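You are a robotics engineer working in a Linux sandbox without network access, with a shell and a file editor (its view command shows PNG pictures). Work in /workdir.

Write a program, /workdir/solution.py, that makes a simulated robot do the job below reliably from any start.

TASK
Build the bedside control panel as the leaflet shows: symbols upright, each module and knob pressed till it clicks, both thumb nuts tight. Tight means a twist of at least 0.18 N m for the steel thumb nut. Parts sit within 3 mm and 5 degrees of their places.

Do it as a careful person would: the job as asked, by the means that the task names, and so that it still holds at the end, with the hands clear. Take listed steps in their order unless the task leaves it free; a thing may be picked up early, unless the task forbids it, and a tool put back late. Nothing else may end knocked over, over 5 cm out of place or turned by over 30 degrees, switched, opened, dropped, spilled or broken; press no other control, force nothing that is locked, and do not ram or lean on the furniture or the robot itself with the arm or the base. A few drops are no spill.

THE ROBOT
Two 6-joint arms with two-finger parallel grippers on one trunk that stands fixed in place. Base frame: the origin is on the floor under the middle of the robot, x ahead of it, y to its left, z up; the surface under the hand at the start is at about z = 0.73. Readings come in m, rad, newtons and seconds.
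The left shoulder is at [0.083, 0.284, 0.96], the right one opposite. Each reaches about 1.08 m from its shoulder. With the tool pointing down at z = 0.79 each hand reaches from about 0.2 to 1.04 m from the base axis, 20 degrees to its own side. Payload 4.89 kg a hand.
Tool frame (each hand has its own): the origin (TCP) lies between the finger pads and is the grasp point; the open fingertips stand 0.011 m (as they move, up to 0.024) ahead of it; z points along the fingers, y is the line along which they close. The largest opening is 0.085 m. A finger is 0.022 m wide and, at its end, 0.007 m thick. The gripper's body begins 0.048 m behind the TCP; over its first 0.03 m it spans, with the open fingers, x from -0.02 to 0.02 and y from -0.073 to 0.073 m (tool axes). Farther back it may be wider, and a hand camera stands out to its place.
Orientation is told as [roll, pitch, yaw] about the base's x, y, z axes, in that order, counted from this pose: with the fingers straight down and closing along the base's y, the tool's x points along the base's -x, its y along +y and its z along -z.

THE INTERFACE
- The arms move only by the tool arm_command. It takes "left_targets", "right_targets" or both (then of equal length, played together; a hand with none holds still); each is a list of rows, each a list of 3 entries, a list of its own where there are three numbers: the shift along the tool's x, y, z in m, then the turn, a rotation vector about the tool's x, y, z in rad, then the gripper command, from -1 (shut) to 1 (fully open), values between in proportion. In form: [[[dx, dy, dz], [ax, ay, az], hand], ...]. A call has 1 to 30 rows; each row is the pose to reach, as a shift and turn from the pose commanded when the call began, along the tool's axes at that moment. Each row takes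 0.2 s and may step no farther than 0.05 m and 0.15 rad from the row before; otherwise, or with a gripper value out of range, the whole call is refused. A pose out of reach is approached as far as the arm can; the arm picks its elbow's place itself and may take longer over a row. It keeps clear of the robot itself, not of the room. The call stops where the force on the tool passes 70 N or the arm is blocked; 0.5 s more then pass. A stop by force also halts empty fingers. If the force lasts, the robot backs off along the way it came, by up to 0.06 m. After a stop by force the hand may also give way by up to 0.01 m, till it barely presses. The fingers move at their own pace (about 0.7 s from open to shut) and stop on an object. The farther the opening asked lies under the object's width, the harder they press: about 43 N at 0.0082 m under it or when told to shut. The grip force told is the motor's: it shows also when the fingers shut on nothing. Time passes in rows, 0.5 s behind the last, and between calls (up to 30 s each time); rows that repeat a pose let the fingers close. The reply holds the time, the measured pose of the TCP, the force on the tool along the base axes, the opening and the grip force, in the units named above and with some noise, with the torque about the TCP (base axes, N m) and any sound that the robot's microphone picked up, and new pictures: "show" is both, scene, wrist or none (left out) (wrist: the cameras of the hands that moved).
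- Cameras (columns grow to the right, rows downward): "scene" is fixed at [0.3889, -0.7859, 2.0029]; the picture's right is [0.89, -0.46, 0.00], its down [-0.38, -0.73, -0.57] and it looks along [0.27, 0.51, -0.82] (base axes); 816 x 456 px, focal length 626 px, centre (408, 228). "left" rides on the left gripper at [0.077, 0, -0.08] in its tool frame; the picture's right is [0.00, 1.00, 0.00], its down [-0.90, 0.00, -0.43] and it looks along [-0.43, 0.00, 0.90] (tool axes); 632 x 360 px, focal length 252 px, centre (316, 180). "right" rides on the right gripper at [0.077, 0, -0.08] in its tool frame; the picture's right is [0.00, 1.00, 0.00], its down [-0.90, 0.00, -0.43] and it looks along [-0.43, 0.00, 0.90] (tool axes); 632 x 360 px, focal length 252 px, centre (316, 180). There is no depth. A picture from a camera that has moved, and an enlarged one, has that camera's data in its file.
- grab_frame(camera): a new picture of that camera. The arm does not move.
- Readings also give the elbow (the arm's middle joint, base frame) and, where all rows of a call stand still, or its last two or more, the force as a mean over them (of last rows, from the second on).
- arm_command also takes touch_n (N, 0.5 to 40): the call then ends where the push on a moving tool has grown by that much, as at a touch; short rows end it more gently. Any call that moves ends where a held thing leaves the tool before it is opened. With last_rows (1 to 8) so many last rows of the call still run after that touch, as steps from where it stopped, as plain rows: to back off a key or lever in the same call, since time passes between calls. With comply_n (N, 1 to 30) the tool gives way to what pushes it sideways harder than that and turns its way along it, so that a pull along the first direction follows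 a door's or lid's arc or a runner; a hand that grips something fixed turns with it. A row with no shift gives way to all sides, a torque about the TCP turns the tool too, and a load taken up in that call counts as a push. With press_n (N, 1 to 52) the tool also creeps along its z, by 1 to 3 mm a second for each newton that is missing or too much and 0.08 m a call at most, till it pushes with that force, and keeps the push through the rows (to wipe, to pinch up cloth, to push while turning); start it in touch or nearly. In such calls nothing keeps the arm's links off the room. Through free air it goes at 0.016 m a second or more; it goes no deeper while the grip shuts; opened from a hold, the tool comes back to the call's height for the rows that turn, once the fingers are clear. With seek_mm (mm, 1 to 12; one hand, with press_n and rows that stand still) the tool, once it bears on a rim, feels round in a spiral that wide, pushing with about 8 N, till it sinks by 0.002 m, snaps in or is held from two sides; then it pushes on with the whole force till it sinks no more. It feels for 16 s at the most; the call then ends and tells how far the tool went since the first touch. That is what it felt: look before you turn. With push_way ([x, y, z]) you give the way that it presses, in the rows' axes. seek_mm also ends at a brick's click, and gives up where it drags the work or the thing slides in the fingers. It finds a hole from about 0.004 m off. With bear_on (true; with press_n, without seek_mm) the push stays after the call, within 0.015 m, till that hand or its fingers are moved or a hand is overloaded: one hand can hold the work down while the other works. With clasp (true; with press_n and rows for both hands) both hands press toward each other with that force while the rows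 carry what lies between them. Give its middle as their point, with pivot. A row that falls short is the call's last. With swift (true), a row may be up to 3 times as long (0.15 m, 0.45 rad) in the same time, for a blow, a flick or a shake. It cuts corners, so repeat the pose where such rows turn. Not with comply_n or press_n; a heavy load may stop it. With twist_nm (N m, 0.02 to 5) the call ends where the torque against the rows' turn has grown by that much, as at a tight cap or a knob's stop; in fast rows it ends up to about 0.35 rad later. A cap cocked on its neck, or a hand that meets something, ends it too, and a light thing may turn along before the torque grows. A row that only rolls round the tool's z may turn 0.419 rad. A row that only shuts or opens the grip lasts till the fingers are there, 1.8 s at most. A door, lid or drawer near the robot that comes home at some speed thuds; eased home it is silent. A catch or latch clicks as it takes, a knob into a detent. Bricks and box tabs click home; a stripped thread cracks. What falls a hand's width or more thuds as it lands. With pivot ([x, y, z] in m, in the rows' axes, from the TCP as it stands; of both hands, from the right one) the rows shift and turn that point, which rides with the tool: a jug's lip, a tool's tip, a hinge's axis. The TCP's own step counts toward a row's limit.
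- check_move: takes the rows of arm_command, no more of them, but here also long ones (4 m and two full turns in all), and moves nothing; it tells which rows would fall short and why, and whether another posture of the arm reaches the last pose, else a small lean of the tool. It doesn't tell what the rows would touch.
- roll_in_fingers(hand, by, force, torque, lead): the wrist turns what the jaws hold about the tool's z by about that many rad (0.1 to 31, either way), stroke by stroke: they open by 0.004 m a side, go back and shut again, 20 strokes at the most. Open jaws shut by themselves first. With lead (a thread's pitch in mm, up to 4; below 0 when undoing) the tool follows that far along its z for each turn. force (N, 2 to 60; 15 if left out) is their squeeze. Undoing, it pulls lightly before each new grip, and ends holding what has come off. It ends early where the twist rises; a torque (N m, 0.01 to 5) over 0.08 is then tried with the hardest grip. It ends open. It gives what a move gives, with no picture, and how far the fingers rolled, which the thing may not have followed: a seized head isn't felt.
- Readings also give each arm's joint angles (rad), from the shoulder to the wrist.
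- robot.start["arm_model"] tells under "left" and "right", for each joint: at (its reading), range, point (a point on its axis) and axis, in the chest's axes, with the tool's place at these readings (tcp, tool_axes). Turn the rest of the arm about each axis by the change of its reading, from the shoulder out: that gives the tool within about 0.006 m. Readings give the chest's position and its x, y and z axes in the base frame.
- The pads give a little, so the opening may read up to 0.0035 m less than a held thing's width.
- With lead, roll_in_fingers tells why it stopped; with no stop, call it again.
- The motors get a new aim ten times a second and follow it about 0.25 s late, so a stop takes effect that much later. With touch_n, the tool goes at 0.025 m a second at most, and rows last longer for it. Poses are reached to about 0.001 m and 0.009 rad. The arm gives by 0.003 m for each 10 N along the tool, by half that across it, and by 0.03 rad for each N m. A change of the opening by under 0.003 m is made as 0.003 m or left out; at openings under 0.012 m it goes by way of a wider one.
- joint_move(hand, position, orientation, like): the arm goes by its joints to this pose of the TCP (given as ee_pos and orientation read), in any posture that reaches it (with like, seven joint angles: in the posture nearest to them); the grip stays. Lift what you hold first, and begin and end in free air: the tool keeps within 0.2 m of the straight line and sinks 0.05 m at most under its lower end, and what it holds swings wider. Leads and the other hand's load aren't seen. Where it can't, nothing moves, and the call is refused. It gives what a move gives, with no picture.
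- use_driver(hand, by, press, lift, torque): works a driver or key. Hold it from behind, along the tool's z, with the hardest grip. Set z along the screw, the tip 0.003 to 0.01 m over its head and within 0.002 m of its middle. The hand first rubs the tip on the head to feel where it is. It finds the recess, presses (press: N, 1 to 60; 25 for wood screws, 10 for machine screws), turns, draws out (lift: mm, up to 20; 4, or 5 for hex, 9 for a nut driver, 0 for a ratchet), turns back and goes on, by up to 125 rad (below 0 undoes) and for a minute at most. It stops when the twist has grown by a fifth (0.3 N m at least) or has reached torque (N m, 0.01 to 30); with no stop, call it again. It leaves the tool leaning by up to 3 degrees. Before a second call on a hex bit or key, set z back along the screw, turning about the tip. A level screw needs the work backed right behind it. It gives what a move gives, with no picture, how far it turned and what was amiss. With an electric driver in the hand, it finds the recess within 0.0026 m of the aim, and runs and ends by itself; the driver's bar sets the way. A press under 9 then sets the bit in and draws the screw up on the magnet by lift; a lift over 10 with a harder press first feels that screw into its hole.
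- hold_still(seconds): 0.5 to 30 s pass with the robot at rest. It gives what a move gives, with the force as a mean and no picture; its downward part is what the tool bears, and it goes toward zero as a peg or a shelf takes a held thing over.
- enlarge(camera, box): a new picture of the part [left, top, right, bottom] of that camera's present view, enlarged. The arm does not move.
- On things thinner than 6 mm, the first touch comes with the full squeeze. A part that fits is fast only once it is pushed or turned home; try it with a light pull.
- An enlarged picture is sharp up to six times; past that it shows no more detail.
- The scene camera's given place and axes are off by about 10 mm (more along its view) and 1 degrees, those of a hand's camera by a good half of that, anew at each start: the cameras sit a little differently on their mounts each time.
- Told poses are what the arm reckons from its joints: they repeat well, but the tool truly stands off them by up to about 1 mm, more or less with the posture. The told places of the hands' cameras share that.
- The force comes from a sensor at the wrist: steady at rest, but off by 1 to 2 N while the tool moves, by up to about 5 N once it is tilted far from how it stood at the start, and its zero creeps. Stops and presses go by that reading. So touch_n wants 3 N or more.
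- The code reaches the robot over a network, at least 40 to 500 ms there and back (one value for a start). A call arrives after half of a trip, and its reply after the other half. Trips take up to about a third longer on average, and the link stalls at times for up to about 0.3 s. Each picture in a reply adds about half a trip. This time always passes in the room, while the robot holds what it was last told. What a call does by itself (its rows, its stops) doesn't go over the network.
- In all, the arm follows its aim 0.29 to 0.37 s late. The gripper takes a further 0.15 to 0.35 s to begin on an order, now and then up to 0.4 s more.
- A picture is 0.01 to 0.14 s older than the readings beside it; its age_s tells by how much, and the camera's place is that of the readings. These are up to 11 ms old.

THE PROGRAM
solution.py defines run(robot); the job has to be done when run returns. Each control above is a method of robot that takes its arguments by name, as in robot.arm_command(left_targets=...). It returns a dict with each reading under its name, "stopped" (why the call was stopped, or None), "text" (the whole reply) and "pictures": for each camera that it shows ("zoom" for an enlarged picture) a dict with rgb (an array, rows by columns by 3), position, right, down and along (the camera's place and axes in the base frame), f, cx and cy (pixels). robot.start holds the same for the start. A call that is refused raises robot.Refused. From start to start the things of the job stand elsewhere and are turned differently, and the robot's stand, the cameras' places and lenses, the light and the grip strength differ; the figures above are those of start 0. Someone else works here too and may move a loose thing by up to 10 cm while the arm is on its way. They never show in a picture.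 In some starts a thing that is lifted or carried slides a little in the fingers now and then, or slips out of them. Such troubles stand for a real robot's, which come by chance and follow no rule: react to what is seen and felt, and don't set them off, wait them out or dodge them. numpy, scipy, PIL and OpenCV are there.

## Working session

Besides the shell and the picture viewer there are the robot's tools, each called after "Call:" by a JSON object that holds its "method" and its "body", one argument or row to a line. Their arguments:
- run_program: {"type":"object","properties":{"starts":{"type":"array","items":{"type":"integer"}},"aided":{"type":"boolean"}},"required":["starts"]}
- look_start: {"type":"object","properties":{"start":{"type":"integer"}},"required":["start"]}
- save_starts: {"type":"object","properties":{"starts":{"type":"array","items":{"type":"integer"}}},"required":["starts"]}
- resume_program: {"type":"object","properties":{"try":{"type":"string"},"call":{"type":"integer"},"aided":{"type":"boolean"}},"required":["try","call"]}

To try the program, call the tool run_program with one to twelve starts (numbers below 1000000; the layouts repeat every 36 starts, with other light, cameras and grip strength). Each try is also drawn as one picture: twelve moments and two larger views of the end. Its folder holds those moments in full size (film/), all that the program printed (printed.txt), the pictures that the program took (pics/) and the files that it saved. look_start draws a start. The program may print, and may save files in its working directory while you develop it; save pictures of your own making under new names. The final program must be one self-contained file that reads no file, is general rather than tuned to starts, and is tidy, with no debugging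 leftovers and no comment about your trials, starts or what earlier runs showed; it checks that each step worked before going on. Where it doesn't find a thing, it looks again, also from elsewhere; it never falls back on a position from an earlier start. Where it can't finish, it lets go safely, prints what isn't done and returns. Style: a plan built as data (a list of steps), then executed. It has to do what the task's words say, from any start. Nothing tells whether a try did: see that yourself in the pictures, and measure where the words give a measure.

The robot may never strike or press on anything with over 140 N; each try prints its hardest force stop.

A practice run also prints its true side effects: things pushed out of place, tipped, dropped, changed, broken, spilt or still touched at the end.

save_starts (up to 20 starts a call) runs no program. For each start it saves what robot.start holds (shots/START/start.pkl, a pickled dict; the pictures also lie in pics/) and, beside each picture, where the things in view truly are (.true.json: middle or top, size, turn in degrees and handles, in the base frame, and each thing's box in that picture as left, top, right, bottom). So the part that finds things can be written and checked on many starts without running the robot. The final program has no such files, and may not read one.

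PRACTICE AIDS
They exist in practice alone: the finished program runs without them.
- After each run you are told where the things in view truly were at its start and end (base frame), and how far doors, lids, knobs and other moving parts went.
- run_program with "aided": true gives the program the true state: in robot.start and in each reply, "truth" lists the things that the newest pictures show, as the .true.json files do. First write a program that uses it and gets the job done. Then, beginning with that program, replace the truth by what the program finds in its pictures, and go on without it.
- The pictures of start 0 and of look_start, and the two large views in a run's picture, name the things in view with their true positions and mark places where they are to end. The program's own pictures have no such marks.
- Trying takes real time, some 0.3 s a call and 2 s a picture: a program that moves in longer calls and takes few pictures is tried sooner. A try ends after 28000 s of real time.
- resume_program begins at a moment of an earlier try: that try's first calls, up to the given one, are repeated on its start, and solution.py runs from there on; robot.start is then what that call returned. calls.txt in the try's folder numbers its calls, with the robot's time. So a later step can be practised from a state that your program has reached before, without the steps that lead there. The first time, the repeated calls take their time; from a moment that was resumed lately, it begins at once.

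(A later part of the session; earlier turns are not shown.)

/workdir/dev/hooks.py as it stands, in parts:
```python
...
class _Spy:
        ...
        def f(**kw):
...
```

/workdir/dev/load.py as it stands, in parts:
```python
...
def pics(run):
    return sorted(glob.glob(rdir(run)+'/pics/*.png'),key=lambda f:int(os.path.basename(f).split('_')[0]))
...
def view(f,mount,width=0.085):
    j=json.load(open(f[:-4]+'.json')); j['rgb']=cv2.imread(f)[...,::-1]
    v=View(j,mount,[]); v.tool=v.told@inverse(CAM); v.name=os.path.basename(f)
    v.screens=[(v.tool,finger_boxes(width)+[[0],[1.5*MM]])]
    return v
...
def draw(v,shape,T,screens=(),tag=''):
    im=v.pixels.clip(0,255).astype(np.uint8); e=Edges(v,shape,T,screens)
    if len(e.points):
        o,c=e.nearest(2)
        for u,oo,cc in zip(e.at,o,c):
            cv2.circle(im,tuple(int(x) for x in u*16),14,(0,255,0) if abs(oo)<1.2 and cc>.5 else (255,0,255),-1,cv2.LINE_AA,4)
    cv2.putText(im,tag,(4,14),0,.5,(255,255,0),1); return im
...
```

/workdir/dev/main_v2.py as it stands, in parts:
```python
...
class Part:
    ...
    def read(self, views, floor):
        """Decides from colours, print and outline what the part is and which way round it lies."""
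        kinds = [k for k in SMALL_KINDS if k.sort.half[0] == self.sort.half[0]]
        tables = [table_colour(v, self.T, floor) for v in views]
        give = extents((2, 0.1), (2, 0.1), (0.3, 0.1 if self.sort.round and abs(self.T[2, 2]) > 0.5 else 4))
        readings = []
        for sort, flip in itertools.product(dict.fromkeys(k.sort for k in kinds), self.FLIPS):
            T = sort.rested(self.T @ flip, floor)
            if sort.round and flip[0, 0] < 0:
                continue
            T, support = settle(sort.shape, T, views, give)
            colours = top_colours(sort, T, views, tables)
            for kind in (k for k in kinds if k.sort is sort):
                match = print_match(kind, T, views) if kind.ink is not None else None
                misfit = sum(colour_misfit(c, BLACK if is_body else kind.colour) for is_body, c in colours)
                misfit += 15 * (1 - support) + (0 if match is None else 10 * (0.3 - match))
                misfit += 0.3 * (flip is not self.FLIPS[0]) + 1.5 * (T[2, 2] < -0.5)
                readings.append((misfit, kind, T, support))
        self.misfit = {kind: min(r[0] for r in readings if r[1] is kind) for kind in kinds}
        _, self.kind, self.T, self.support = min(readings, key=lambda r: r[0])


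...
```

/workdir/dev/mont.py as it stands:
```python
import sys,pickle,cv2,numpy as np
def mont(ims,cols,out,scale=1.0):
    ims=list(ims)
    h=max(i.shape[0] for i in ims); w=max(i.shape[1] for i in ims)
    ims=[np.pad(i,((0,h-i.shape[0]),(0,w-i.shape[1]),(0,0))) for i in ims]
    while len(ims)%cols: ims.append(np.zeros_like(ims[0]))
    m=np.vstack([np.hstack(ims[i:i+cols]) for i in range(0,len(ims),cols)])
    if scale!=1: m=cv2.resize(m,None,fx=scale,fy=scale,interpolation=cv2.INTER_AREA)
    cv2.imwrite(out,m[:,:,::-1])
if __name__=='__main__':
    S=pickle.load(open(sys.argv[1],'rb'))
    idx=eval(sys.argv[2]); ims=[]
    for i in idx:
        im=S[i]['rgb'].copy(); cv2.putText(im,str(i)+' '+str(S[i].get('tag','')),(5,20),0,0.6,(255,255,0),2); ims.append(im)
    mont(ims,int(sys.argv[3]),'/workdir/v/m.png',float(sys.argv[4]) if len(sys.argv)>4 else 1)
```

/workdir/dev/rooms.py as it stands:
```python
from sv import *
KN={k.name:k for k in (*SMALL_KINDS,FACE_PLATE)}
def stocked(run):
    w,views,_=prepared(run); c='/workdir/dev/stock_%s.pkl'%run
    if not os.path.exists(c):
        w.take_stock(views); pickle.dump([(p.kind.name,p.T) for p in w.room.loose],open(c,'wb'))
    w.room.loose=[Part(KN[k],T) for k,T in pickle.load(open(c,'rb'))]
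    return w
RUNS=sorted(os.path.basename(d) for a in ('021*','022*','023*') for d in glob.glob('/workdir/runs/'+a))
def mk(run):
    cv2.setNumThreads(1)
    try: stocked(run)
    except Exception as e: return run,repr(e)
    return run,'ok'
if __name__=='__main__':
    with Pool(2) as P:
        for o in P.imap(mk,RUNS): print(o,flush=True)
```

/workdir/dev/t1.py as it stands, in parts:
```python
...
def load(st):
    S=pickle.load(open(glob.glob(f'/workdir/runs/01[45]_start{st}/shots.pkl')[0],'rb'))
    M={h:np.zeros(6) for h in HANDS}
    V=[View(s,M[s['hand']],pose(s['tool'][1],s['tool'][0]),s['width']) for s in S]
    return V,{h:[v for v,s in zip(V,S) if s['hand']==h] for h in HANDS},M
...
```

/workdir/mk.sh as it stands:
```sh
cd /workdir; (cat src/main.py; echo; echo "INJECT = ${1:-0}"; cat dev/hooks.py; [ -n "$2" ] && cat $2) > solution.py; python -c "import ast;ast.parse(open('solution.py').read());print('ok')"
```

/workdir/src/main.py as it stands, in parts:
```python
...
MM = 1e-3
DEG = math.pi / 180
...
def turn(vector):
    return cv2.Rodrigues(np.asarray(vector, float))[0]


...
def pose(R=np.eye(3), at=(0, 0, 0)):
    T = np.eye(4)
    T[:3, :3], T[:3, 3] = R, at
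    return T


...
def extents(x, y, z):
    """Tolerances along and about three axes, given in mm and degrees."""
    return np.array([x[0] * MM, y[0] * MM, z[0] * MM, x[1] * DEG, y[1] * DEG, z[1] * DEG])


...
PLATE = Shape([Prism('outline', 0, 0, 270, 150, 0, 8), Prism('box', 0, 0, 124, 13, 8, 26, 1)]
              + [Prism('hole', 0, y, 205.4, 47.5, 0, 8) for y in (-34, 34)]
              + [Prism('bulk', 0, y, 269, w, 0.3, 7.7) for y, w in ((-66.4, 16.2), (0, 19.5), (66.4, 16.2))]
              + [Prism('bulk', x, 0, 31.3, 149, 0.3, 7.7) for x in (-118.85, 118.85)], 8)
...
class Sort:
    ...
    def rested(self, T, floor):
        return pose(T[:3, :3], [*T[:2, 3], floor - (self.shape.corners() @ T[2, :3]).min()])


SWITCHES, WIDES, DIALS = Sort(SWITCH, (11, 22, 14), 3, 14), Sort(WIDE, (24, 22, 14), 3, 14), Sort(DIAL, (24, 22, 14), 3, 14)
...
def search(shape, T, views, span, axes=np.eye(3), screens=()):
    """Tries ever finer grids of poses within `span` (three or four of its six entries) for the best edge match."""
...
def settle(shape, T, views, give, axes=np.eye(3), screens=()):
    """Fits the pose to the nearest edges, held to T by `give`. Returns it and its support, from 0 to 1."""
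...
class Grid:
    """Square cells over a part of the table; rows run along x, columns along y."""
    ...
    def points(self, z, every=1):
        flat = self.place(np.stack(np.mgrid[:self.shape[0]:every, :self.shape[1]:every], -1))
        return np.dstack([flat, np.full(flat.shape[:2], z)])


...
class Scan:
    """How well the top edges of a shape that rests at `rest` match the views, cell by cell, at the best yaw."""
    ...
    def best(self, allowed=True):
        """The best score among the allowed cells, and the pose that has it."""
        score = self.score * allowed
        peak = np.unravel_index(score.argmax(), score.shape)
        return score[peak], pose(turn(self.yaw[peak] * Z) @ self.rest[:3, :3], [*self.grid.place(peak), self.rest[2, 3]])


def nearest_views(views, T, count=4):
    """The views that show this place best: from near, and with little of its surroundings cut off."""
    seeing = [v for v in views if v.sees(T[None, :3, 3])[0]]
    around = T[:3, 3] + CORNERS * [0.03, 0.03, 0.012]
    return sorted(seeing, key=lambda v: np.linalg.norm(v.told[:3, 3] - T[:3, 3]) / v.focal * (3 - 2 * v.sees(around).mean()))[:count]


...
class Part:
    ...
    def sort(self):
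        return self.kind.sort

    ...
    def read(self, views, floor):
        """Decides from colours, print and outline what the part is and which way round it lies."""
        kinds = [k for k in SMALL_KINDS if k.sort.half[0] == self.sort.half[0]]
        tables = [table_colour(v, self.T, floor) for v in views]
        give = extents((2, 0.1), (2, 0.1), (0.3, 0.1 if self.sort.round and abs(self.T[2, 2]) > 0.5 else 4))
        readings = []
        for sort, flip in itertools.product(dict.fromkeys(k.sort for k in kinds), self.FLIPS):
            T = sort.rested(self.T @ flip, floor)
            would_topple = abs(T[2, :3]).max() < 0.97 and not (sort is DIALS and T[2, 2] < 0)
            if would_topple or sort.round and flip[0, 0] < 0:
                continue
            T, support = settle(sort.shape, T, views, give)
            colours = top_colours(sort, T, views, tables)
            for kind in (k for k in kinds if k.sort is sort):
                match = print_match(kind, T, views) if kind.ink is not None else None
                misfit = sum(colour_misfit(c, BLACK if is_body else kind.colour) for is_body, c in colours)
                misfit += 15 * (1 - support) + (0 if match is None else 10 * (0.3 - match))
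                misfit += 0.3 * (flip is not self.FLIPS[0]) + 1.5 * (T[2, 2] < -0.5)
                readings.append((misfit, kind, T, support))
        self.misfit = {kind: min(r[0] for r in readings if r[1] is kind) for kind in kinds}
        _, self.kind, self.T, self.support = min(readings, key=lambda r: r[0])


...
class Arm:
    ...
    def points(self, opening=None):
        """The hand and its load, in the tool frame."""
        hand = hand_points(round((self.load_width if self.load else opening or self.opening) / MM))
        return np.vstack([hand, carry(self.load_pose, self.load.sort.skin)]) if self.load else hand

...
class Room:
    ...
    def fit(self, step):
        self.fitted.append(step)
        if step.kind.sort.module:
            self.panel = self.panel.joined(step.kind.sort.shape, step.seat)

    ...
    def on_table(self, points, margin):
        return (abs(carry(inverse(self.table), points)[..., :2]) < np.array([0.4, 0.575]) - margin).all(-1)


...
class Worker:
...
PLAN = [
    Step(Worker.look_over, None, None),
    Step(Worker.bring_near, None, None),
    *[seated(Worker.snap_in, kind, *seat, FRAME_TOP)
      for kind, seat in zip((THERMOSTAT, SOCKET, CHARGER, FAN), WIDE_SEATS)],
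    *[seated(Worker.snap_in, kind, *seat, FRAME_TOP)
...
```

```bash
cd /workdir; python - <<'E'
p='src/main.py'
s=open(p).read()
old="""            T = sort.rested(self.T @ flip, floor)
            would_topple = abs(T[2, :3]).max() < 0.97 and not (sort is DIALS and T[2, 2] < 0)
            if would_topple or sort.round and flip[0, 0] < 0:
                continue
            T, support = settle(sort.shape, T, views, give)
"""
new="""            if sort.round and flip[0, 0] < 0:
                continue
            T, support = settle(sort.shape, sort.rested(self.T @ flip, floor), views, give)
            would_topple = abs(T[2, :3]).max() < 0.97 and not (sort is DIALS and T[2, 2] < 0)
"""
assert old in s
s=s.replace(old,new)
old="misfit += 0.3 * (flip is not self.FLIPS[0]) + 1.5 * (T[2, 2] < -0.5)"
new="misfit += 0.3 * (flip is not self.FLIPS[0]) + 1.5 * (T[2, 2] < -0.5) + 20 * would_topple"
assert old in s
s=s.replace(old,new)
open(p,'w').write(s)
E
cat dev/hooks.py; cat dev/drop.py; cat dev/late.py; cat dev/platedrop.py; cat dev/t16.py; cat dev/sv.py
```

```text
# ================= development hooks
import pickle, sys, time, traceback, resource, os
_log = open('log.txt', 'w', buffering=1)
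_S = {'clock': 0, 'n': 0, 'depth': 0, 'img': 0, 'step': ''}
def _L(*a): print('[%d %.0f]' % (_S['n'], _S['clock']), *a, file=_log)
def _p(T): return '(%.4f %.4f %.4f)' % tuple(T[:3, 3])
def _names(sh): return next((k for k, v in globals().items() if v is sh and k.isupper()), 'PANEL')
def _draw(v, shape, T, screens=(), tag=''):
    im = v.pixels.clip(0, 255).astype(np.uint8)
    e = Edges(v, shape, T, screens)
    if len(e.points):
        o, c = e.nearest(2)
        for u, oo, cc in zip(e.at, o, c):
            cv2.circle(im, tuple(int(x) for x in u * 16), 14, (0, 255, 0) if abs(oo) < 1.2 and cc > .5 else (255, 0, 255), -1, cv2.LINE_AA, 4)
    cv2.putText(im, tag, (4, 14), 0, .45, (255, 255, 0), 1)
    cv2.imwrite('f%04d_%d.jpg' % (_S['n'], _S['img']), im[..., ::-1], [1, 85]); _S['img'] += 1
_rng = np.random.default_rng(int(time.time() * 1000) % 100000)
if INJECT: Worker.ATTEMPTS = 7
class _Spy:
    def __init__(s, r): s._r = r; s.start = r.start; s.Refused = r.Refused
    def __getattr__(s, k):
        def f(**kw):
            if k == 'arm_command' and INJECT and 'w' in _S and len(kw) == 1:
                (key, rows), = kw.items(); arm = next(a for a in _S['w'].arms if a.side in key)
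                if arm.load and arm.load.kind is not FACE_PLATE and len(rows) > 2 and _rng.random() < INJECT * (2 if arm.load.sort.round else 1):
                    j = int(_rng.integers(1, len(rows))); rows = (rows + rows[-1:] * 4)[:j + 3]
                    rows = [[a, b, g if i < j else 2 * (arm.load_width + .012) / .085 - 1] for i, (a, b, g) in enumerate(rows)]
                    _L('INJECT', arm.load.kind.name, j, len(kw[key])); s._r.arm_command(**{key: rows}); _S['n'] += 1
                    kw = {key: [[[0, 0, 0], [0, 0, 0], -1]]}
            r = getattr(s._r, k)(**kw); _S['n'] += 1; _S['clock'] = r.get('clock', _S['clock'])
            if k == 'arm_command':
                h = 'left' if 'left_targets' in kw else 'right'; o = {a: b for a, b in kw.items() if 'targets' not in a and a != 'push_way'}
                extra = [l for l in r['text'].split('\n') if not l.startswith(('left_', 'right_', 'chest', 'clock', 'right joints', 'left joints', 'stops so far', 'heard', 'stopped')) and l.strip()]
                if o or r.get('stopped') or r.get('heard') or extra or len(kw[h + '_targets']) == 1 or not any(np.any(r_[:2]) for r_ in kw[h + '_targets']):
                    _L('   ', h[0], o, r[h + '_ee_pos'], 'F', r[h + '_ft_force'], 'Tz', r[h + '_torque'][2], 'w', r[h + '_width'], r.get('stopped') or '', r.get('heard') or '', extra or '')
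            return r
        return f
_align = align
def align(shape, T, views, span, slack=0.0, axes=np.eye(3), screens=()):
    T2, s = _align(shape, T, views, span, slack, axes, screens)
    who = sys._getframe(1).f_code.co_name
    if who not in ('best_reading', 'take_stock', '<listcomp>', 'pin_down', 'odd_guesses'):
        d = axes.T @ (T2[:3, 3] - T[:3, 3]) * 1000; w = axes.T @ turn_vector(T2[:3, :3] @ T[:3, :3].T) / DEG
        tag = '%s %s sup %.2f d %s w %s' % (who, _names(shape), s, d.round(1), w.round(1))
        _L('  ', tag, _p(T2))
        if views: _draw(views[0], shape, T2, screens, tag)
    return T2, s
_cal = calibrate
def calibrate(shape, T, views, far):
    T2, s = _cal(shape, T, views, far); _L('calibrate', len(views), _p(T2), '%.2f' % s, (views[0].mount * 1000).round(1), 'yaw %.2f' % math.degrees(math.atan2(T2[1, 0], T2[0, 0])))
    return T2, s
def _wrap(cls, name, post=None):
    f = getattr(cls, name)
    def g(self, *a, **k):
        r = f(self, *a, **k); post(self, r, *a, **k); return r
    setattr(cls, name, g)
def _desc(p): return '%s %s up%s sup %.2f %s' % (p.kind.name, _p(p.T), np.rint(p.T[2, :3]).astype(int), p.support, sorted(round(float(m), 1) for m in p.misfit.values())[:2])
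_wrap(Worker, 'take_stock', lambda w, r, v, around=None: [_L('stock', len(w.room.loose), 'cpu %.0f' % time.process_time())] + [_L('     ', _desc(p)) for p in w.room.loose if around is None or np.linalg.norm(p.T[:2, 3] - around[:2]) < .2])
_wrap(Worker, 'inspect', lambda w, r, arm, p: _L('   read', r, _desc(p)))
_wrap(Worker, 'pick', lambda w, r, p, c: r and _L('  picked', p.kind.name, r.arm.side, 'cost %.1f' % r.cost, 'hold z', r.hold[:3, 2].round(2), 'y', r.hold[:3, 1].round(1), 'up', r.up.round()))
_wrap(Worker, 'set_down', lambda w, r, arm, T: _L('  set down', _p(T)))
_pm = print_match
def print_match(kind, T, views):
    m = _pm(kind, T, views)
    if sys._getframe(1).f_code.co_name == 'sits': _L('   seat print', m)
    if sys._getframe(1).f_code.co_name == 'check_print' and (m or 0) > .4: _L('   hand print', kind.name[:6], round(m, 2))
    return m
_wrap(Worker, 'slide_base', lambda w, r, s: _L('  slid', s, _p(w.room.base)))
_fs = find_stray
def find_stray(views, grid, known, floor):
    b = _fs(views, grid, known, floor)
    _L('  stray', None if b is None else (len(b), b.mean(0).round(3), np.round(cv2.minAreaRect(b[:, :2].astype(np.float32))[1], 3), np.percentile(b[:, 2], (5, 80, 95)).round(3)), 'cpu %.0f' % time.process_time())
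    ims = []
    for v in views[:4]:
        im = v.pixels.clip(0, 255).astype(np.uint8)
        if b is not None:
            for u in v.project(b[::3]).astype(int).clip(0, v.size - 1): im[u[1], u[0]] = (0, 255, 0)
        ims.append(im[:300, 116:516])
    cv2.imwrite('s%04d.jpg' % _S['n'], np.hstack(ims)[..., ::-1], [1, 85])
    w = _S['w']; pickle.dump(dict(mount=views[0].mount, told=[v.told for v in views], known=known.astype(np.float16), low=grid.low, floor=floor, n=_S['n']), open('s%04d.pkl' % _S['n'], 'wb'))
    return b
_lower = Arm.lower
def _lo(self, T, touch):
    before = (T[:3, 3] - self.T[:3, 3]) * 1000
    r = _lower(self, T, touch); _L('    lower from', before.round(1), 'short %.1f' % (r * 1000), 'off', ((self.T[:2, 3] - T[:2, 3]) * 1000).round(1), '%.1f deg' % (gap(self.T, T)[1] / DEG)); return r
Arm.lower = _lo
_do = Worker.do
def _d(self, step):
    _L('STEP', step.action.__name__, step.kind and step.kind.name, 'cpu %.0f' % time.process_time(), 'mem', resource.getrusage(0).ru_maxrss // 1024)
    _S['w'] = self; _do(self, step)
Worker.do = _d
_ti = Trouble.__init__
def _t(self, what, near=None): _ti(self, what, near); _L('TROUBLE', what, None if near is None else _p(near))
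Trouble.__init__ = _t
_run = run
def run(robot):
    try: _run(_Spy(robot))
    except Exception: _L(traceback.format_exc()); raise
    _L('END cpu %.0f' % time.process_time())

_hover = Worker.hover
_dropped = set()
Worker.ATTEMPTS = 6
def _hv(self, arm, step, hold, opening=None):
    k = len(self.todo)
    if arm.load and k not in _dropped and step.kind is not FACE_PLATE and (step.kind.sort.round or _rng.random() < 0.45):
        _dropped.add(k)
        cost, yaw = self.best_seat(arm, step, self.seat_relief(), hold, arm.points())
        for _ in range(20):
            T = self.room.seat(step, yaw) @ pose(turn(_rng.normal() * .3 * Z)) @ hold
            at = carry(self.room.base, [np.clip(step.seat[0] + _rng.normal() * .04, -.125, .125), _rng.uniform(-.07, .07), 0])
            T[:2, 3] = at[:2]
            if Relief(self.room).strain(arm, arm.aloft(T), arm.points()) < 2: break
        self.travel(arm, T)
        _L('INJECT drop', arm.load.kind.name, carry(inverse(self.room.base), T[:3, 3]).round(3))
        self.robot.arm_command(**{arm.side + '_targets': [[[0, 0, 0], [0, 0, 0], 2 * (arm.load_width + .012) / .085 - 1]]})
        arm.set_opening(0)
    return _hover(self, arm, step, hold, opening)
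Worker.hover = _hv

def _run(robot):
    w = Worker(robot)
    for s in PLAN[2:14]: w.room.fit(s)
    w.carry_out(PLAN[:1] + PLAN[14:])

def _run(robot):
    w = Worker(robot); _S['w'] = w
    for s in PLAN[2:14]: w.room.fit(s)
    w.todo = PLAN[14:]; w.do(PLAN[0]); step = PLAN[14]
    part = w.find(FACE_PLATE); home = part.T.copy()
    grip = w.pick(part, lambda: w.grip_to_fit(part, step)); arm = grip.arm
    cost, yaw = w.best_seat(arm, step, w.seat_relief(), grip.hold, arm.points())
    f = _rng.uniform(.45, 1.)
    poses = Relief(w.room).route(arm, arm.T, arm.aloft(w.room.seat(step, yaw) @ grip.hold), arm.points())
    arm.follow(poses[:int(len(poses) * f)])
    _L('INJECT plate', f, _p(arm.T))
    robot.arm_command(**{arm.side + '_targets': [[[0, 0, 0], [0, 0, 0], -.3]]})
    try: arm.set_opening(0)
    except Trouble as t: w.carried_to = step; w.recover(t)
    w.carry_out(PLAN[14:15]) if 0 else w.search_table()
from sv import *
import time
def replay(run,lo,hi,known=()):
    """worker with calibration of the run and the wide views of calls lo..hi"""
    w,_,_=prepared(run); arms={a.side:a for a in w.arms}
    vs=[view(f,arms[f.split('_')[-1][:-4]].mount) for n,f in call_pics(run).items() if lo<=n<=hi and 'zoom' not in f]
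    return w,vs
if __name__=='__main__':
    w,vs=replay('022_start117',477,483); w.searches=1; w.todo=PLAN[-3:]; t=time.process_time()
    w.take_stock(vs,np.array([.82,-.23,.73])); print('cpu',time.process_time()-t)
    ims=[]
    for p in w.room.loose:
        print(p.kind.name,p.T[:3,3].round(4),p.T[:3,2].round(2),p.support,{k.name:round(m,1) for k,m in p.misfit.items()})
        for v in vs:
            u=v.project(p.T[:3,3]).astype(int); im=np.pad(draw(v,p.shape,p.T),((40,40),(40,40),(0,0)))[u[1]:u[1]+80,u[0]:u[0]+80]
            ims.append(cv2.resize(im,None,fx=3,fy=3))
    z=view(call_pics('022_start117')[511],w.arms[1].mount,0.036)
    for p in w.room.loose:
        p.T,s=align(p.shape,p.T,[z],extents((7,0),(7,0),(0,10))); p.read([z],w.room.floor); print(s,p.kind.name,p.T[:3,3].round(4),p.T[:3,2].round(2),p.support,{k.name:round(m,1) for k,m in p.misfit.items()})
        ims.append(cv2.resize(draw(z,p.shape,p.T)[130:250,245:365],None,fx=2,fy=2))
    mont(ims,4,'/workdir/v/m.png',1)
"""offline replay of the survey"""
import sys; sys.path.insert(0,'/workdir/dev')
from load import *
import pickle, main
from tab import truth
from multiprocessing import Pool
class R: pass
R.start=pickle.load(open('/workdir/shots/5/start.pkl','rb'))
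def prepared(run,fresh=False):
    cp=call_pics(run); cal=[]
    for l in open(rdir(run)+'/log.txt'):
        m=re.match(r'\[(\d+) \d+\] +calibrate (\d+)',l)
        if m: cal.append((int(m[1]),int(m[2])))
    since=cal[-3][0] if len(cal)>2 else 0; cal=cal[-2:]
    w=Worker(R); w.todo=list(PLAN); arms={a.side:a for a in w.arms}
    vs={n:view(f,arms[f.split('_')[-1][:-4]].mount) for n,f in cp.items() if since<n<=cal[1][0]}
    ns=sorted(vs); views=[vs[n] for n in ns]; room=w.room
    cache='/workdir/dev/cache_%s.pkl'%run
    if os.path.exists(cache) and not fresh:
        ml,mr,fl,room.table,room.leaflet,room.base,info=pickle.load(open(cache,'rb'))
        arms['left'].mount[:]=ml; arms['right'].mount[:]=mr; room.floor=np.mean(fl); arms['left'].floor,arms['right'].floor=fl
        return w,views,info
    close=[[vs[n] for n in ns if n<=c][-k:] for c,k in cal]
    first=[v for v in views if not any(v in c for c in close)]
    w.find_table(first[:4]); w.find_leaflet(first)
    w.find_base([v for v in first if 'right' in v.name]); info=[]
    for a,c in zip(w.arms,close):
        T,s=calibrate(room.panel,room.base,c,[v for v in first if a.side in v.name]); room.base,a.floor=T,T[2,3]
        info.append('%.2f/%.2f'%(s,settle(BASE,T@Part.FLIPS[1],c,extents((1,.1),(1,.1),(1,.5)))[1]))
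    room.floor=np.mean([a.floor for a in w.arms]); w.find_table(views); w.find_leaflet(views)
    pickle.dump((w.arms[0].mount,w.arms[1].mount,[a.floor for a in w.arms],room.table,room.leaflet,room.base,info),open(cache,'wb'))
    return w,views,info
def job(run):
    cv2.setNumThreads(1)
    w,views,info=prepared(run,'-f' in sys.argv); room=w.room
    import time; t0=time.process_time()
    w.take_stock(views)
    tr=[t for t in truth(int(run.split('start')[1])%36) if 'base' not in t['name']]
    out=str((w.arms[0].mount*1000).round())+str((w.arms[1].mount*1000).round())+'\n' if '-m' in sys.argv else ''
    out+='%s cal %s base err %s found %d cpu %.0f minsup %.2f maxmis %.1f'%(run,info,np.round([gap(room.base,true_base(run))[0]*1000,gap(room.base,true_base(run))[1]/DEG],1),len(room.loose),time.process_time()-t0,min(p.support for p in room.loose),max(p.misfit[p.kind] for p in room.loose))
    left=list(room.loose)
    for t in tr:
        p=min(left,key=lambda p:np.linalg.norm(p.T[:2,3]-t['centre'][:2])); d=np.linalg.norm(p.T[:2,3]-t['centre'][:2])
        if d>0.012: out+='\n    MISSED %s %s tilt %s'%(t['name'],t['centre'],t['tilt']); continue
        left.remove(p)
        if p.kind.name!=t['name'] or abs(math.degrees(math.acos(np.clip(p.T[2,2],-1,1)))-t['tilt'])>20 or d>0.004: out+='\n    WRONG %s tilt %s as %s up %s d %.0f'%(t['name'],t['tilt'],p.kind.name,np.rint(p.T[2,:3]),d*1000)
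    nuts=[p for p in left if p.kind is THUMB_NUT]
    if len(nuts)!=2: out+='\n    NUTS %d'%len(nuts)
    for p in left:
        if p not in nuts: out+='\n    EXTRA %s %s sup %.2f mis %.1f'%(p.kind.name,p.T[:3,3].round(3),p.support,p.misfit[p.kind])
    return out
if __name__=='__main__':
    runs=sorted(os.path.basename(d) for a in sys.argv[1:] if a[0]!='-' for d in glob.glob('/workdir/runs/'+a))
    with Pool(2) as P:
        for o in P.imap(job,runs): print(o,flush=True)
```

```bash
cd /workdir; cat dev/load.py; for r in 025_start111 026_start112 027_start114; do ls runs/$r/pics | grep -c png; ls runs/$r/pics | grep png | tr '\n' ' ' | cut -c1-900; echo; grep -E 'calibrate|INJECT|TROUBLE|stock' runs/$r/log.txt; done; head -5 runs/025_start111/calls.txt; grep -n 'def ' dev/rooms.py
```

```text
import sys,glob,json,os,re; sys.path[:0]=['/workdir','/workdir/src','/workdir/dev']
from main import *
from mont import mont
def rdir(run): return glob.glob('/workdir/runs/%s'%run)[0]
def pics(run):
    return sorted(glob.glob(rdir(run)+'/pics/*.png'),key=lambda f:int(os.path.basename(f).split('_')[0]))
CAM=pose(np.column_stack([Y,np.cross(CAMERA_LOOKS,Y),CAMERA_LOOKS]),CAMERA_AT)
def view(f,mount,width=0.085):
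    j=json.load(open(f[:-4]+'.json')); j['rgb']=cv2.imread(f)[...,::-1]
    v=View(j,mount,[]); v.tool=v.told@inverse(CAM); v.name=os.path.basename(f)
    v.screens=[(v.tool,finger_boxes(width)+[[0],[1.5*MM]])]
    return v
def survey_sets(run):
    """groups of consecutive hand pictures"""
    fs=[f for f in pics(run) if '000_' not in f]
    out=[]
    for f in fs:
        side=f.split('_')[-1][:-4]
        if out and out[-1][0]==side: out[-1][1].append(f)
        else: out.append([side,[f]])
    return out
def true_base(run):
    from tab import truth
    b=[x for x in truth(int(run.split('start')[1])%36) if 'base' in x['name']][0]
    return pose(turn(b['yaw']*DEG*Z),(*b['centre'][:2],0.729))
def draw(v,shape,T,screens=(),tag=''):
    im=v.pixels.clip(0,255).astype(np.uint8); e=Edges(v,shape,T,screens)
    if len(e.points):
        o,c=e.nearest(2)
        for u,oo,cc in zip(e.at,o,c):
            cv2.circle(im,tuple(int(x) for x in u*16),14,(0,255,0) if abs(oo)<1.2 and cc>.5 else (255,0,255),-1,cv2.LINE_AA,4)
    cv2.putText(im,tag,(4,14),0,.5,(255,255,0),1); return im
def calib_sets(run):
    B=true_base(run); out=[]
    for side,fs in survey_sets(run):
        if side=='zoom': break
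        keep=[]
        for f in fs:
            j=json.load(open(f[:-4]+'.json')); r=B[:3,3]+[0,0,.026]-j['position']; a=np.array(j['along'])
            if np.linalg.norm(r-a*(r@a))<0.03 and np.linalg.norm(r)<0.33: keep.append(f)
        if len(keep)>=4: out.append(keep[-5:])
    return out
def call_pics(run):
    """call number -> picture file"""
    fs=[f for f in pics(run) if not os.path.basename(f).startswith('000_')]
    cs=[int(l.split()[0]) for l in open(rdir(run)+'/calls.txt') if l.strip().endswith(('enlarge','grab_frame'))]
    assert len(fs)==len(cs),(len(fs),len(cs))
    return dict(zip(cs,fs))
def nums(s): return np.array([float(x) for x in re.findall(r'-?\d+\.?\d*',s)])
def inhand(run):
    cp=call_pics(run); mounts={}; out=[]; last=None; k=0; cal=[]
    KN={k.name:k for k in (*SMALL_KINDS,FACE_PLATE)}
    for l in open(rdir(run)+'/log.txt'):
        m=re.match(r'\[(\d+) \d+\] +(.*)',l)
        if not m: continue
        n,t=int(m[1]),m[2]
        if t.startswith('calibrate'):
            side=cp[n].split('_')[-1][:-4]; mounts[side]=nums(re.search(r'\[(.*)\]',t)[1])/1000
        if t.startswith('picked'):
            g=re.match(r'picked (.*) (left|right) cost .* hold z \[(.*?)\] y \[(.*?)\]',t); kind=KN[g[1]]; side=g[2]
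            z,y=unit(nums(g[3])),unit(nums(g[4])); y=unit(y-z*(y@z)); H=np.column_stack([np.cross(y,z),y,z])
        if t.startswith('measure_load') and n!=last:
            last=n; g=re.search(r'sup (\S+) d \[(.*?)\] w \[(.*?)\] \((.*)\)',t)
            width=2*kind.sort.half[1] if kind.sort.round else 2*abs(y)@kind.sort.half
            v=view(cp[n],mounts[side],width); A=v.tool[:3,:3]
            T=pose(A@H.T,nums(g[4])-A@nums(g[2])/1000)
            wide=[view(cp[q],mounts[side],width) for q in (n-1,n+1) if q in cp and 'zoom' not in cp[q]]
            out.append(dict(run=run,n=n,kind=kind,v=v,T=T,A=A,old=float(g[1]),wide=wide[0] if wide else None))
    return out
cv2.setNumThreads(0)
31
406_zoom.png 409_left.png 411_left.png 414_right.png 416_right.png 418_right.png 420_right.png 422_right.png 424_right.png 426_right.png 428_right.png 431_left.png 433_left.png 435_left.png 438_left.png 440_left.png 442_left.png 444_left.png 446_left.png 449_left.png 451_left.png 455_left.png 458_right.png 460_right.png 463_right.png 465_right.png 467_right.png 470_right.png 479_right.png 481_right.png 483_right.png 

[46 897] calibrate 5 (0.7457 -0.0081 0.7290) 0.89 [  1.8   0.6 -15.   -0.7  -1.4  -6. ] yaw -95.87
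[58 931] calibrate 5 (0.7462 -0.0097 0.7290) 0.90 [-1.3 -5.2  4.6  3.9  1.8 -3.5] yaw -96.00
[58 931] stock 5 cpu 32
[64 961] INJECT plate 0.9559373059254888 (0.7479 -0.0322 0.8392)
[66 965] TROUBLE the face plate slipped out of the fingers (0.7479 -0.0322 0.8392)
    self.take_stock(self.look_around(arm, point, (12, 24, 12), 0.3, high=12), point)
  File "solution.py", line 1255, in take_stock
43
454_zoom.png 457_left.png 459_left.png 462_right.png 464_right.png 466_right.png 468_right.png 470_right.png 472_right.png 474_right.png 476_right.png 479_left.png 481_left.png 483_left.png 485_left.png 487_left.png 489_left.png 492_left.png 494_left.png 496_left.png 499_left.png 501_left.png 504_right.png 506_right.png 509_right.png 512_right.png 514_right.png 516_right.png 525_right.png 527_right.png 531_right.png 535_left.png 537_left.png 539_left.png 541_left.png 543_left.png 545_left.png 548_right.png 550_right.png 552_right.png 554_right.png 556_right.png 558_right.png 

[45 839] calibrate 5 (0.5655 -0.1025 0.7291) 0.92 [ 2.4 -1.8  4.5  1.1 -0.9  1.5] yaw -166.05
[57 871] calibrate 5 (0.5651 -0.1028 0.7287) 0.83 [-1.2  0.9  6.3 19.5 -6.8 -2.8] yaw -166.03
[57 871] stock 5 cpu 31
[63 898] INJECT plate 0.9860770267500256 (0.5698 -0.1105 0.8392)
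[65 901] TROUBLE the face plate slipped out of the fingers (0.5698 -0.1105 0.8392)
[73 917] stock 4 cpu 38
[100 957] stock 4 cpu 89
31
428_zoom.png 430_left.png 432_left.png 435_right.png 437_right.png 439_right.png 441_right.png 443_right.png 445_right.png 447_right.png 449_right.png 452_left.png 454_left.png 457_left.png 459_left.png 461_left.png 463_left.png 465_left.png 467_left.png 470_left.png 472_left.png 474_left.png 478_right.png 480_right.png 483_right.png 485_right.png 487_right.png 489_right.png 499_right.png 501_right.png 503_right.png 

[45 950] calibrate 5 (0.6013 -0.1115 0.7294) 0.90 [ 6.2 -1.1 -1.8 -9.8 -7.1  8.7] yaw -99.48
[57 989] calibrate 5 (0.6007 -0.1116 0.7282) 0.88 [ 1.  -1.2  2.8 -0.8  5.9 -4.8] yaw -99.41
[57 989] stock 5 cpu 38
[63 1021] INJECT plate 0.8027496863803766 (0.6263 -0.1873 0.8388)
[65 1024] TROUBLE the face plate slipped out of the fingers (0.6263 -0.1873 0.8388)
    self.take_stock(self.look_around(arm, point, (12, 24, 12), 0.3, high=12), point)
  File "solution.py", line 1255, in take_stock
1 2.5 s arm_command
2 4.6 s arm_command
3 4.9 s grab_frame
4 7.6 s arm_command
5 7.9 s grab_frame
3:def stocked(run):
10:def mk(run):
```

```bash
cd /workdir/dev; cat > t23.py <<'E'
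from load import *
import pickle,time
class R: pass
R.start=pickle.load(open('/workdir/shots/5/start.pkl','rb'))
D={'025_start111':([1.8,0.6,-15,-0.7,-1.4,-6],[-1.3,-5.2,4.6,3.9,1.8,-3.5],(0.7462,-0.0097,0.7290),-96,(479,483)),
   '026_start112':([2.4,-1.8,4.5,1.1,-0.9,1.5],[-1.2,0.9,6.3,19.5,-6.8,-2.8],(0.5651,-0.1028,0.7287),-166.03,(525,531)),
   '027_start114':([6.2,-1.1,-1.8,-9.8,-7.1,8.7],[1,-1.2,2.8,-0.8,5.9,-4.8],(0.6007,-0.1116,0.7282),-99.41,(499,503))}
def get(run,rng=None):
    ml,mr,b,yaw,r=D[run]; r=rng or r
    w=Worker(R); w.arms[0].mount[:]=np.array(ml)/1e3; w.arms[1].mount[:]=np.array(mr)/1e3
    arms={a.side:a for a in w.arms}; room=w.room
    room.floor=b[2]; room.base=pose(turn(yaw*DEG*Z),b); room.table=pose(at=(.7,0,.73))
    for s in PLAN[2:14]: room.fit(s)
    w.todo=PLAN[14:]
    vs=[view(f,arms[f.split('_')[-1][:-4]].mount) for f in pics(run) if r[0]<=int(os.path.basename(f).split('_')[0])<=r[1] and 'zoom' not in f]
    return w,vs
if __name__=='__main__':
    ims=[]
    for run in D:
        w,vs=get(run); ims+=[v.pixels.clip(0,255).astype(np.uint8) for v in vs]
    mont(ims,3,'/workdir/v/m.png',.8)
E
export OMP_NUM_THREADS=1 OPENBLAS_NUM_THREADS=1; timeout 300 python t23.py
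```

```text
(no output)
```

View /workdir/v/m.png

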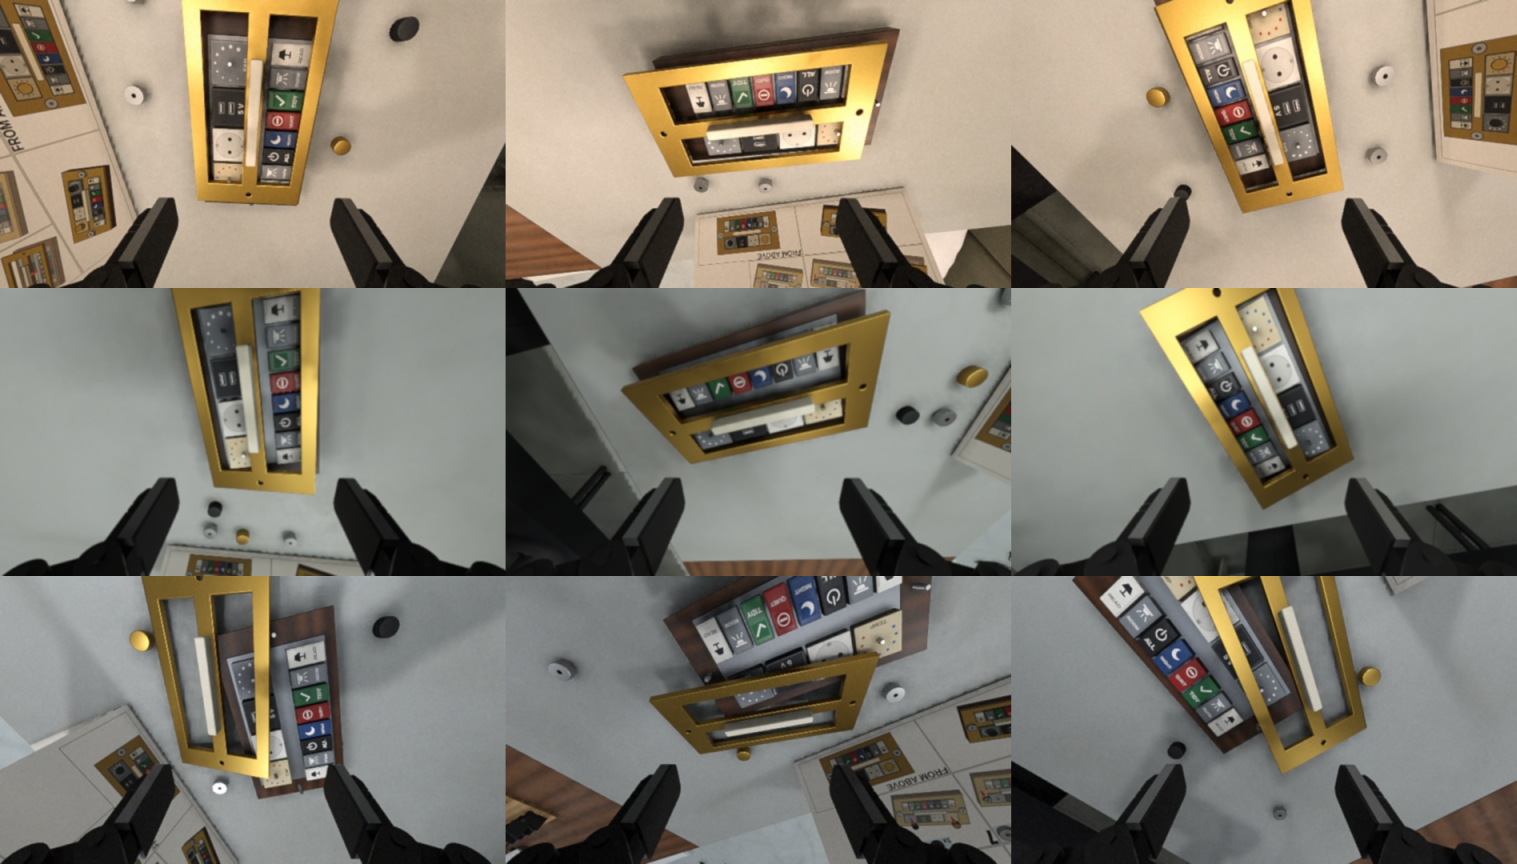

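```bash
cd /workdir/dev; cat > t24.py <<'E'
from t23 import *
def propped(T,near):
    for span in (extents((0,20),(20,0),(20,4)),extents((20,0),(0,10),(20,4)),extents((0,8),(8,0),(8,3)),extents((8,0),(0,4),(8,3))):
        T=search(PLATE,T,near,span,T[:3,:3])
    return settle(PLATE,T,near,extents((3,2),(3,2),(3,2)))
ims=[]
for run,rng in (('025_start111',None),('026_start112',None),('027_start114',None),('026_start112',(535,558)),('027_start114',(480,489)),('025_start111',(460,470))):
    w,vs=get(run,rng); room=w.room; fits=[]
    for h in (0,.015,.03,.045):
        t=time.process_time()
        grid=Grid((0.15,-0.75),(1.35,0.7),3*MM)
        sc=Scan(PLATE,pose(at=Z*(room.floor+h)),range(0,180,2),vs,grid)
        s0,T0=sc.best(room.on_table(grid.points(room.floor),.04)); t1=time.process_time()
        near=nearest_views(vs,T0)
        T,s=propped(T0,near); fits.append((s,T))
        print(run,h,'%.2f'%s0,T0[:3,3].round(3),'-> %.2f'%s,T[:3,3].round(3),'h %.0f'%((T[2,3]-room.floor)*1e3),'tilt %.1f'%(math.acos(T[2,2])/DEG),'cpu %.1f %.1f'%(t1-t,time.process_time()-t1))
    s,T=max(fits,key=lambda f:f[0]); ims+=[draw(v,PLATE,T,tag='%.2f'%s) for v in nearest_views(vs,T,3)]
mont(ims[:12],3,'/workdir/v/m.png',.8)
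E
export OMP_NUM_THREADS=1 OPENBLAS_NUM_THREADS=1; timeout 550 python t24.py
```

```text
025_start111 0 0.34 [ 0.741 -0.066  0.729] -> 0.50 [ 0.748 -0.058  0.733] h 4 tilt 8.4 cpu 3.4 1.0
025_start111 0.015 0.55 [ 0.756 -0.018  0.744] -> 0.52 [ 0.756 -0.014  0.746] h 17 tilt 10.1 cpu 3.2 1.0
025_start111 0.03 0.55 [ 0.747 -0.042  0.759] -> 0.87 [ 0.749 -0.032  0.772] h 43 tilt 1.3 cpu 3.1 0.8
025_start111 0.045 0.85 [ 0.747 -0.033  0.774] -> 0.87 [ 0.749 -0.032  0.772] h 43 tilt 1.3 cpu 3.0 0.7
026_start112 0 0.31 [ 0.582 -0.114  0.729] -> 0.42 [ 0.577 -0.117  0.735] h 7 tilt 13.0 cpu 3.0 0.8
026_start112 0.015 0.43 [ 0.585 -0.108  0.744] -> 0.45 [ 0.585 -0.113  0.735] h 6 tilt 2.0 cpu 3.2 0.8
026_start112 0.03 0.50 [ 0.567 -0.111  0.759] -> 0.87 [ 0.569 -0.113  0.772] h 43 tilt 13.1 cpu 3.0 0.8
026_start112 0.045 0.55 [ 0.57  -0.114  0.774] -> 0.87 [ 0.569 -0.113  0.772] h 43 tilt 13.1 cpu 3.1 0.8
027_start114 0 0.34 [ 0.678 -0.189  0.728] -> 0.62 [ 0.676 -0.196  0.747] h 19 tilt 15.2 cpu 3.2 0.8
027_start114 0.015 0.43 [ 0.6   -0.111  0.743] -> 0.51 [ 0.6   -0.112  0.746] h 17 tilt 1.2 cpu 3.2 0.8
027_start114 0.03 0.45 [ 0.6   -0.111  0.758] -> 0.51 [ 0.6   -0.112  0.746] h 17 tilt 1.2 cpu 3.3 1.1
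027_start114 0.045 0.32 [ 0.66  -0.183  0.773] -> 0.38 [ 0.661 -0.184  0.773] h 45 tilt 12.7 cpu 3.3 1.1
026_start112 0 0.38 [ 0.57  -0.114  0.729] -> 0.44 [ 0.568 -0.121  0.732] h 4 tilt 5.7 cpu 3.1 0.9
026_start112 0.015 0.50 [ 0.57  -0.117  0.744] -> 0.86 [ 0.57  -0.113  0.772] h 43 tilt 13.0 cpu 3.0 0.7
026_start112 0.03 0.65 [ 0.57  -0.114  0.759] -> 0.88 [ 0.57  -0.113  0.772] h 43 tilt 13.0 cpu 2.9 0.7
026_start112 0.045 0.62 [ 0.567 -0.108  0.774] -> 0.88 [ 0.57  -0.113  0.772] h 43 tilt 13.0 cpu 2.8 0.7
027_start114 0 0.38 [ 0.594 -0.123  0.728] -> 0.52 [ 0.603 -0.119  0.729] h 0 tilt 11.7 cpu 2.7 1.0
027_start114 0.015 0.56 [ 0.6   -0.111  0.743] -> 0.51 [ 0.601 -0.112  0.746] h 18 tilt 1.2 cpu 2.8 0.9
027_start114 0.03 0.62 [ 0.6   -0.111  0.758] -> 0.51 [ 0.601 -0.112  0.746] h 18 tilt 1.2 cpu 2.8 1.0
027_start114 0.045 0.42 [ 0.6   -0.105  0.773] -> 0.46 [ 0.601 -0.113  0.758] h 30 tilt 8.8 cpu 2.8 1.0
025_start111 0 0.43 [0.744 0.006 0.729] -> 0.44 [0.753 0.005 0.728] h -1 tilt 6.1 cpu 2.6 1.0
025_start111 0.015 0.59 [ 0.747 -0.009  0.744] -> 0.51 [ 0.746 -0.009  0.747] h 18 tilt 0.4 cpu 2.7 1.0
025_start111 0.03 0.64 [ 0.744 -0.012  0.759] -> 0.52 [ 0.747 -0.009  0.747] h 18 tilt 0.5 cpu 2.6 0.9
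025_start111 0.045 0.39 [ 0.744 -0.021  0.774] -> 0.47 [ 0.746 -0.012  0.762] h 33 tilt 11.1 cpu 2.6 0.9
```

```bash
cd /workdir/dev; cat > t25.py <<'E'
from t23 import *
def A(T,near):
    for span in (extents((0,20),(20,0),(20,4)),extents((20,0),(0,10),(20,4)),extents((0,8),(8,0),(8,3)),extents((8,0),(0,4),(8,3))):
        T=search(PLATE,T,near,span,T[:3,:3])
    return settle(PLATE,T,near,extents((3,2),(3,2),(3,2)))
def B(T,near):
    for scale in (1,1,.4):
        for span in (extents((0,20),(20,0),(20,5)),extents((20,0),(0,10),(20,5))):
            T=search(PLATE,T,near,scale*span,T[:3,:3])
        T,s=settle(PLATE,T,near,extents((3,2),(3,2),(3,2)))
    return T,s
def C(T,near):
    for scale in (1,1,.5,.5):
        for span in (extents((0,20),(20,0),(20,5)),extents((20,0),(0,10),(20,5)),extents((0,10),(0,10),(10,5))):
            T=search(PLATE,T,near,scale*span,T[:3,:3])
        T,s=settle(PLATE,T,near,extents((3,2),(3,2),(3,2)))
    return T,s
rng=np.random.default_rng(0); ims=[]
for run,at,yaw in (('027_start114',(.676,-.201,.752),-111),('026_start112',(.57,-.113,.772),-168),('025_start111',(.749,-.032,.772),84)):
    w,vs=get(run)
    for f in (A,B,C):
        res=[]; rng=np.random.default_rng(0); t=time.process_time()
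        for k in range(12):
            T0=pose(turn((yaw+rng.normal()*2)*DEG*Z),at+rng.normal(size=3)*[.008,.008,.013])
            res.append(f(T0,vs))
        print(run,f.__name__,np.round([r[1] for r in res],2),'cpu %.1f'%((time.process_time()-t)/12))
    T,s=max(res,key=lambda r:r[1]); print(T.round(3)); ims+=[draw(v,PLATE,T,tag='%.2f'%s) for v in vs]
mont(ims[:12],3,'/workdir/v/m.png',.8)
E
export OMP_NUM_THREADS=1 OPENBLAS_NUM_THREADS=1; timeout 550 python t25.py
```

```text
027_start114 A [0.89 0.89 0.89 0.9  0.89 0.89 0.89 0.89 0.9  0.89 0.9  0.46] cpu 0.7
027_start114 B [0.89 0.89 0.9  0.89 0.9  0.9  0.9  0.9  0.9  0.89 0.9  0.89] cpu 1.1
027_start114 C [0.9  0.9  0.9  0.9  0.9  0.9  0.9  0.9  0.9  0.89 0.9  0.9 ] cpu 2.1
[[-0.356  0.887  0.295  0.673]
 [-0.934 -0.344 -0.095 -0.2  ]
 [ 0.017 -0.309  0.951  0.753]
 [ 0.     0.     0.     1.   ]]
026_start112 A [0.87 0.87 0.87 0.87 0.87 0.87 0.87 0.87 0.87 0.87 0.87 0.87] cpu 0.7
026_start112 B [0.88 0.87 0.87 0.87 0.87 0.87 0.87 0.88 0.87 0.87 0.87 0.87] cpu 1.1
026_start112 C [0.87 0.87 0.87 0.87 0.88 0.87 0.87 0.87 0.87 0.87 0.87 0.87] cpu 2.1
[[-0.976  0.21   0.054  0.569]
 [-0.217 -0.951 -0.221 -0.113]
 [ 0.005 -0.227  0.974  0.772]
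 [ 0.     0.     0.     1.   ]]
025_start111 A [0.87 0.86 0.87 0.87 0.87 0.87 0.87 0.87 0.87 0.87 0.87 0.87] cpu 0.6
025_start111 B [0.86 0.87 0.87 0.87 0.87 0.87 0.87 0.87 0.87 0.87 0.87 0.87] cpu 1.0
025_start111 C [0.87 0.87 0.87 0.86 0.87 0.87 0.86 0.87 0.87 0.87 0.87 0.86] cpu 2.0
[[ 0.106 -0.994  0.006  0.749]
 [ 0.994  0.106  0.022 -0.032]
 [-0.022  0.004  1.     0.772]
 [ 0.     0.     0.     1.   ]]
```

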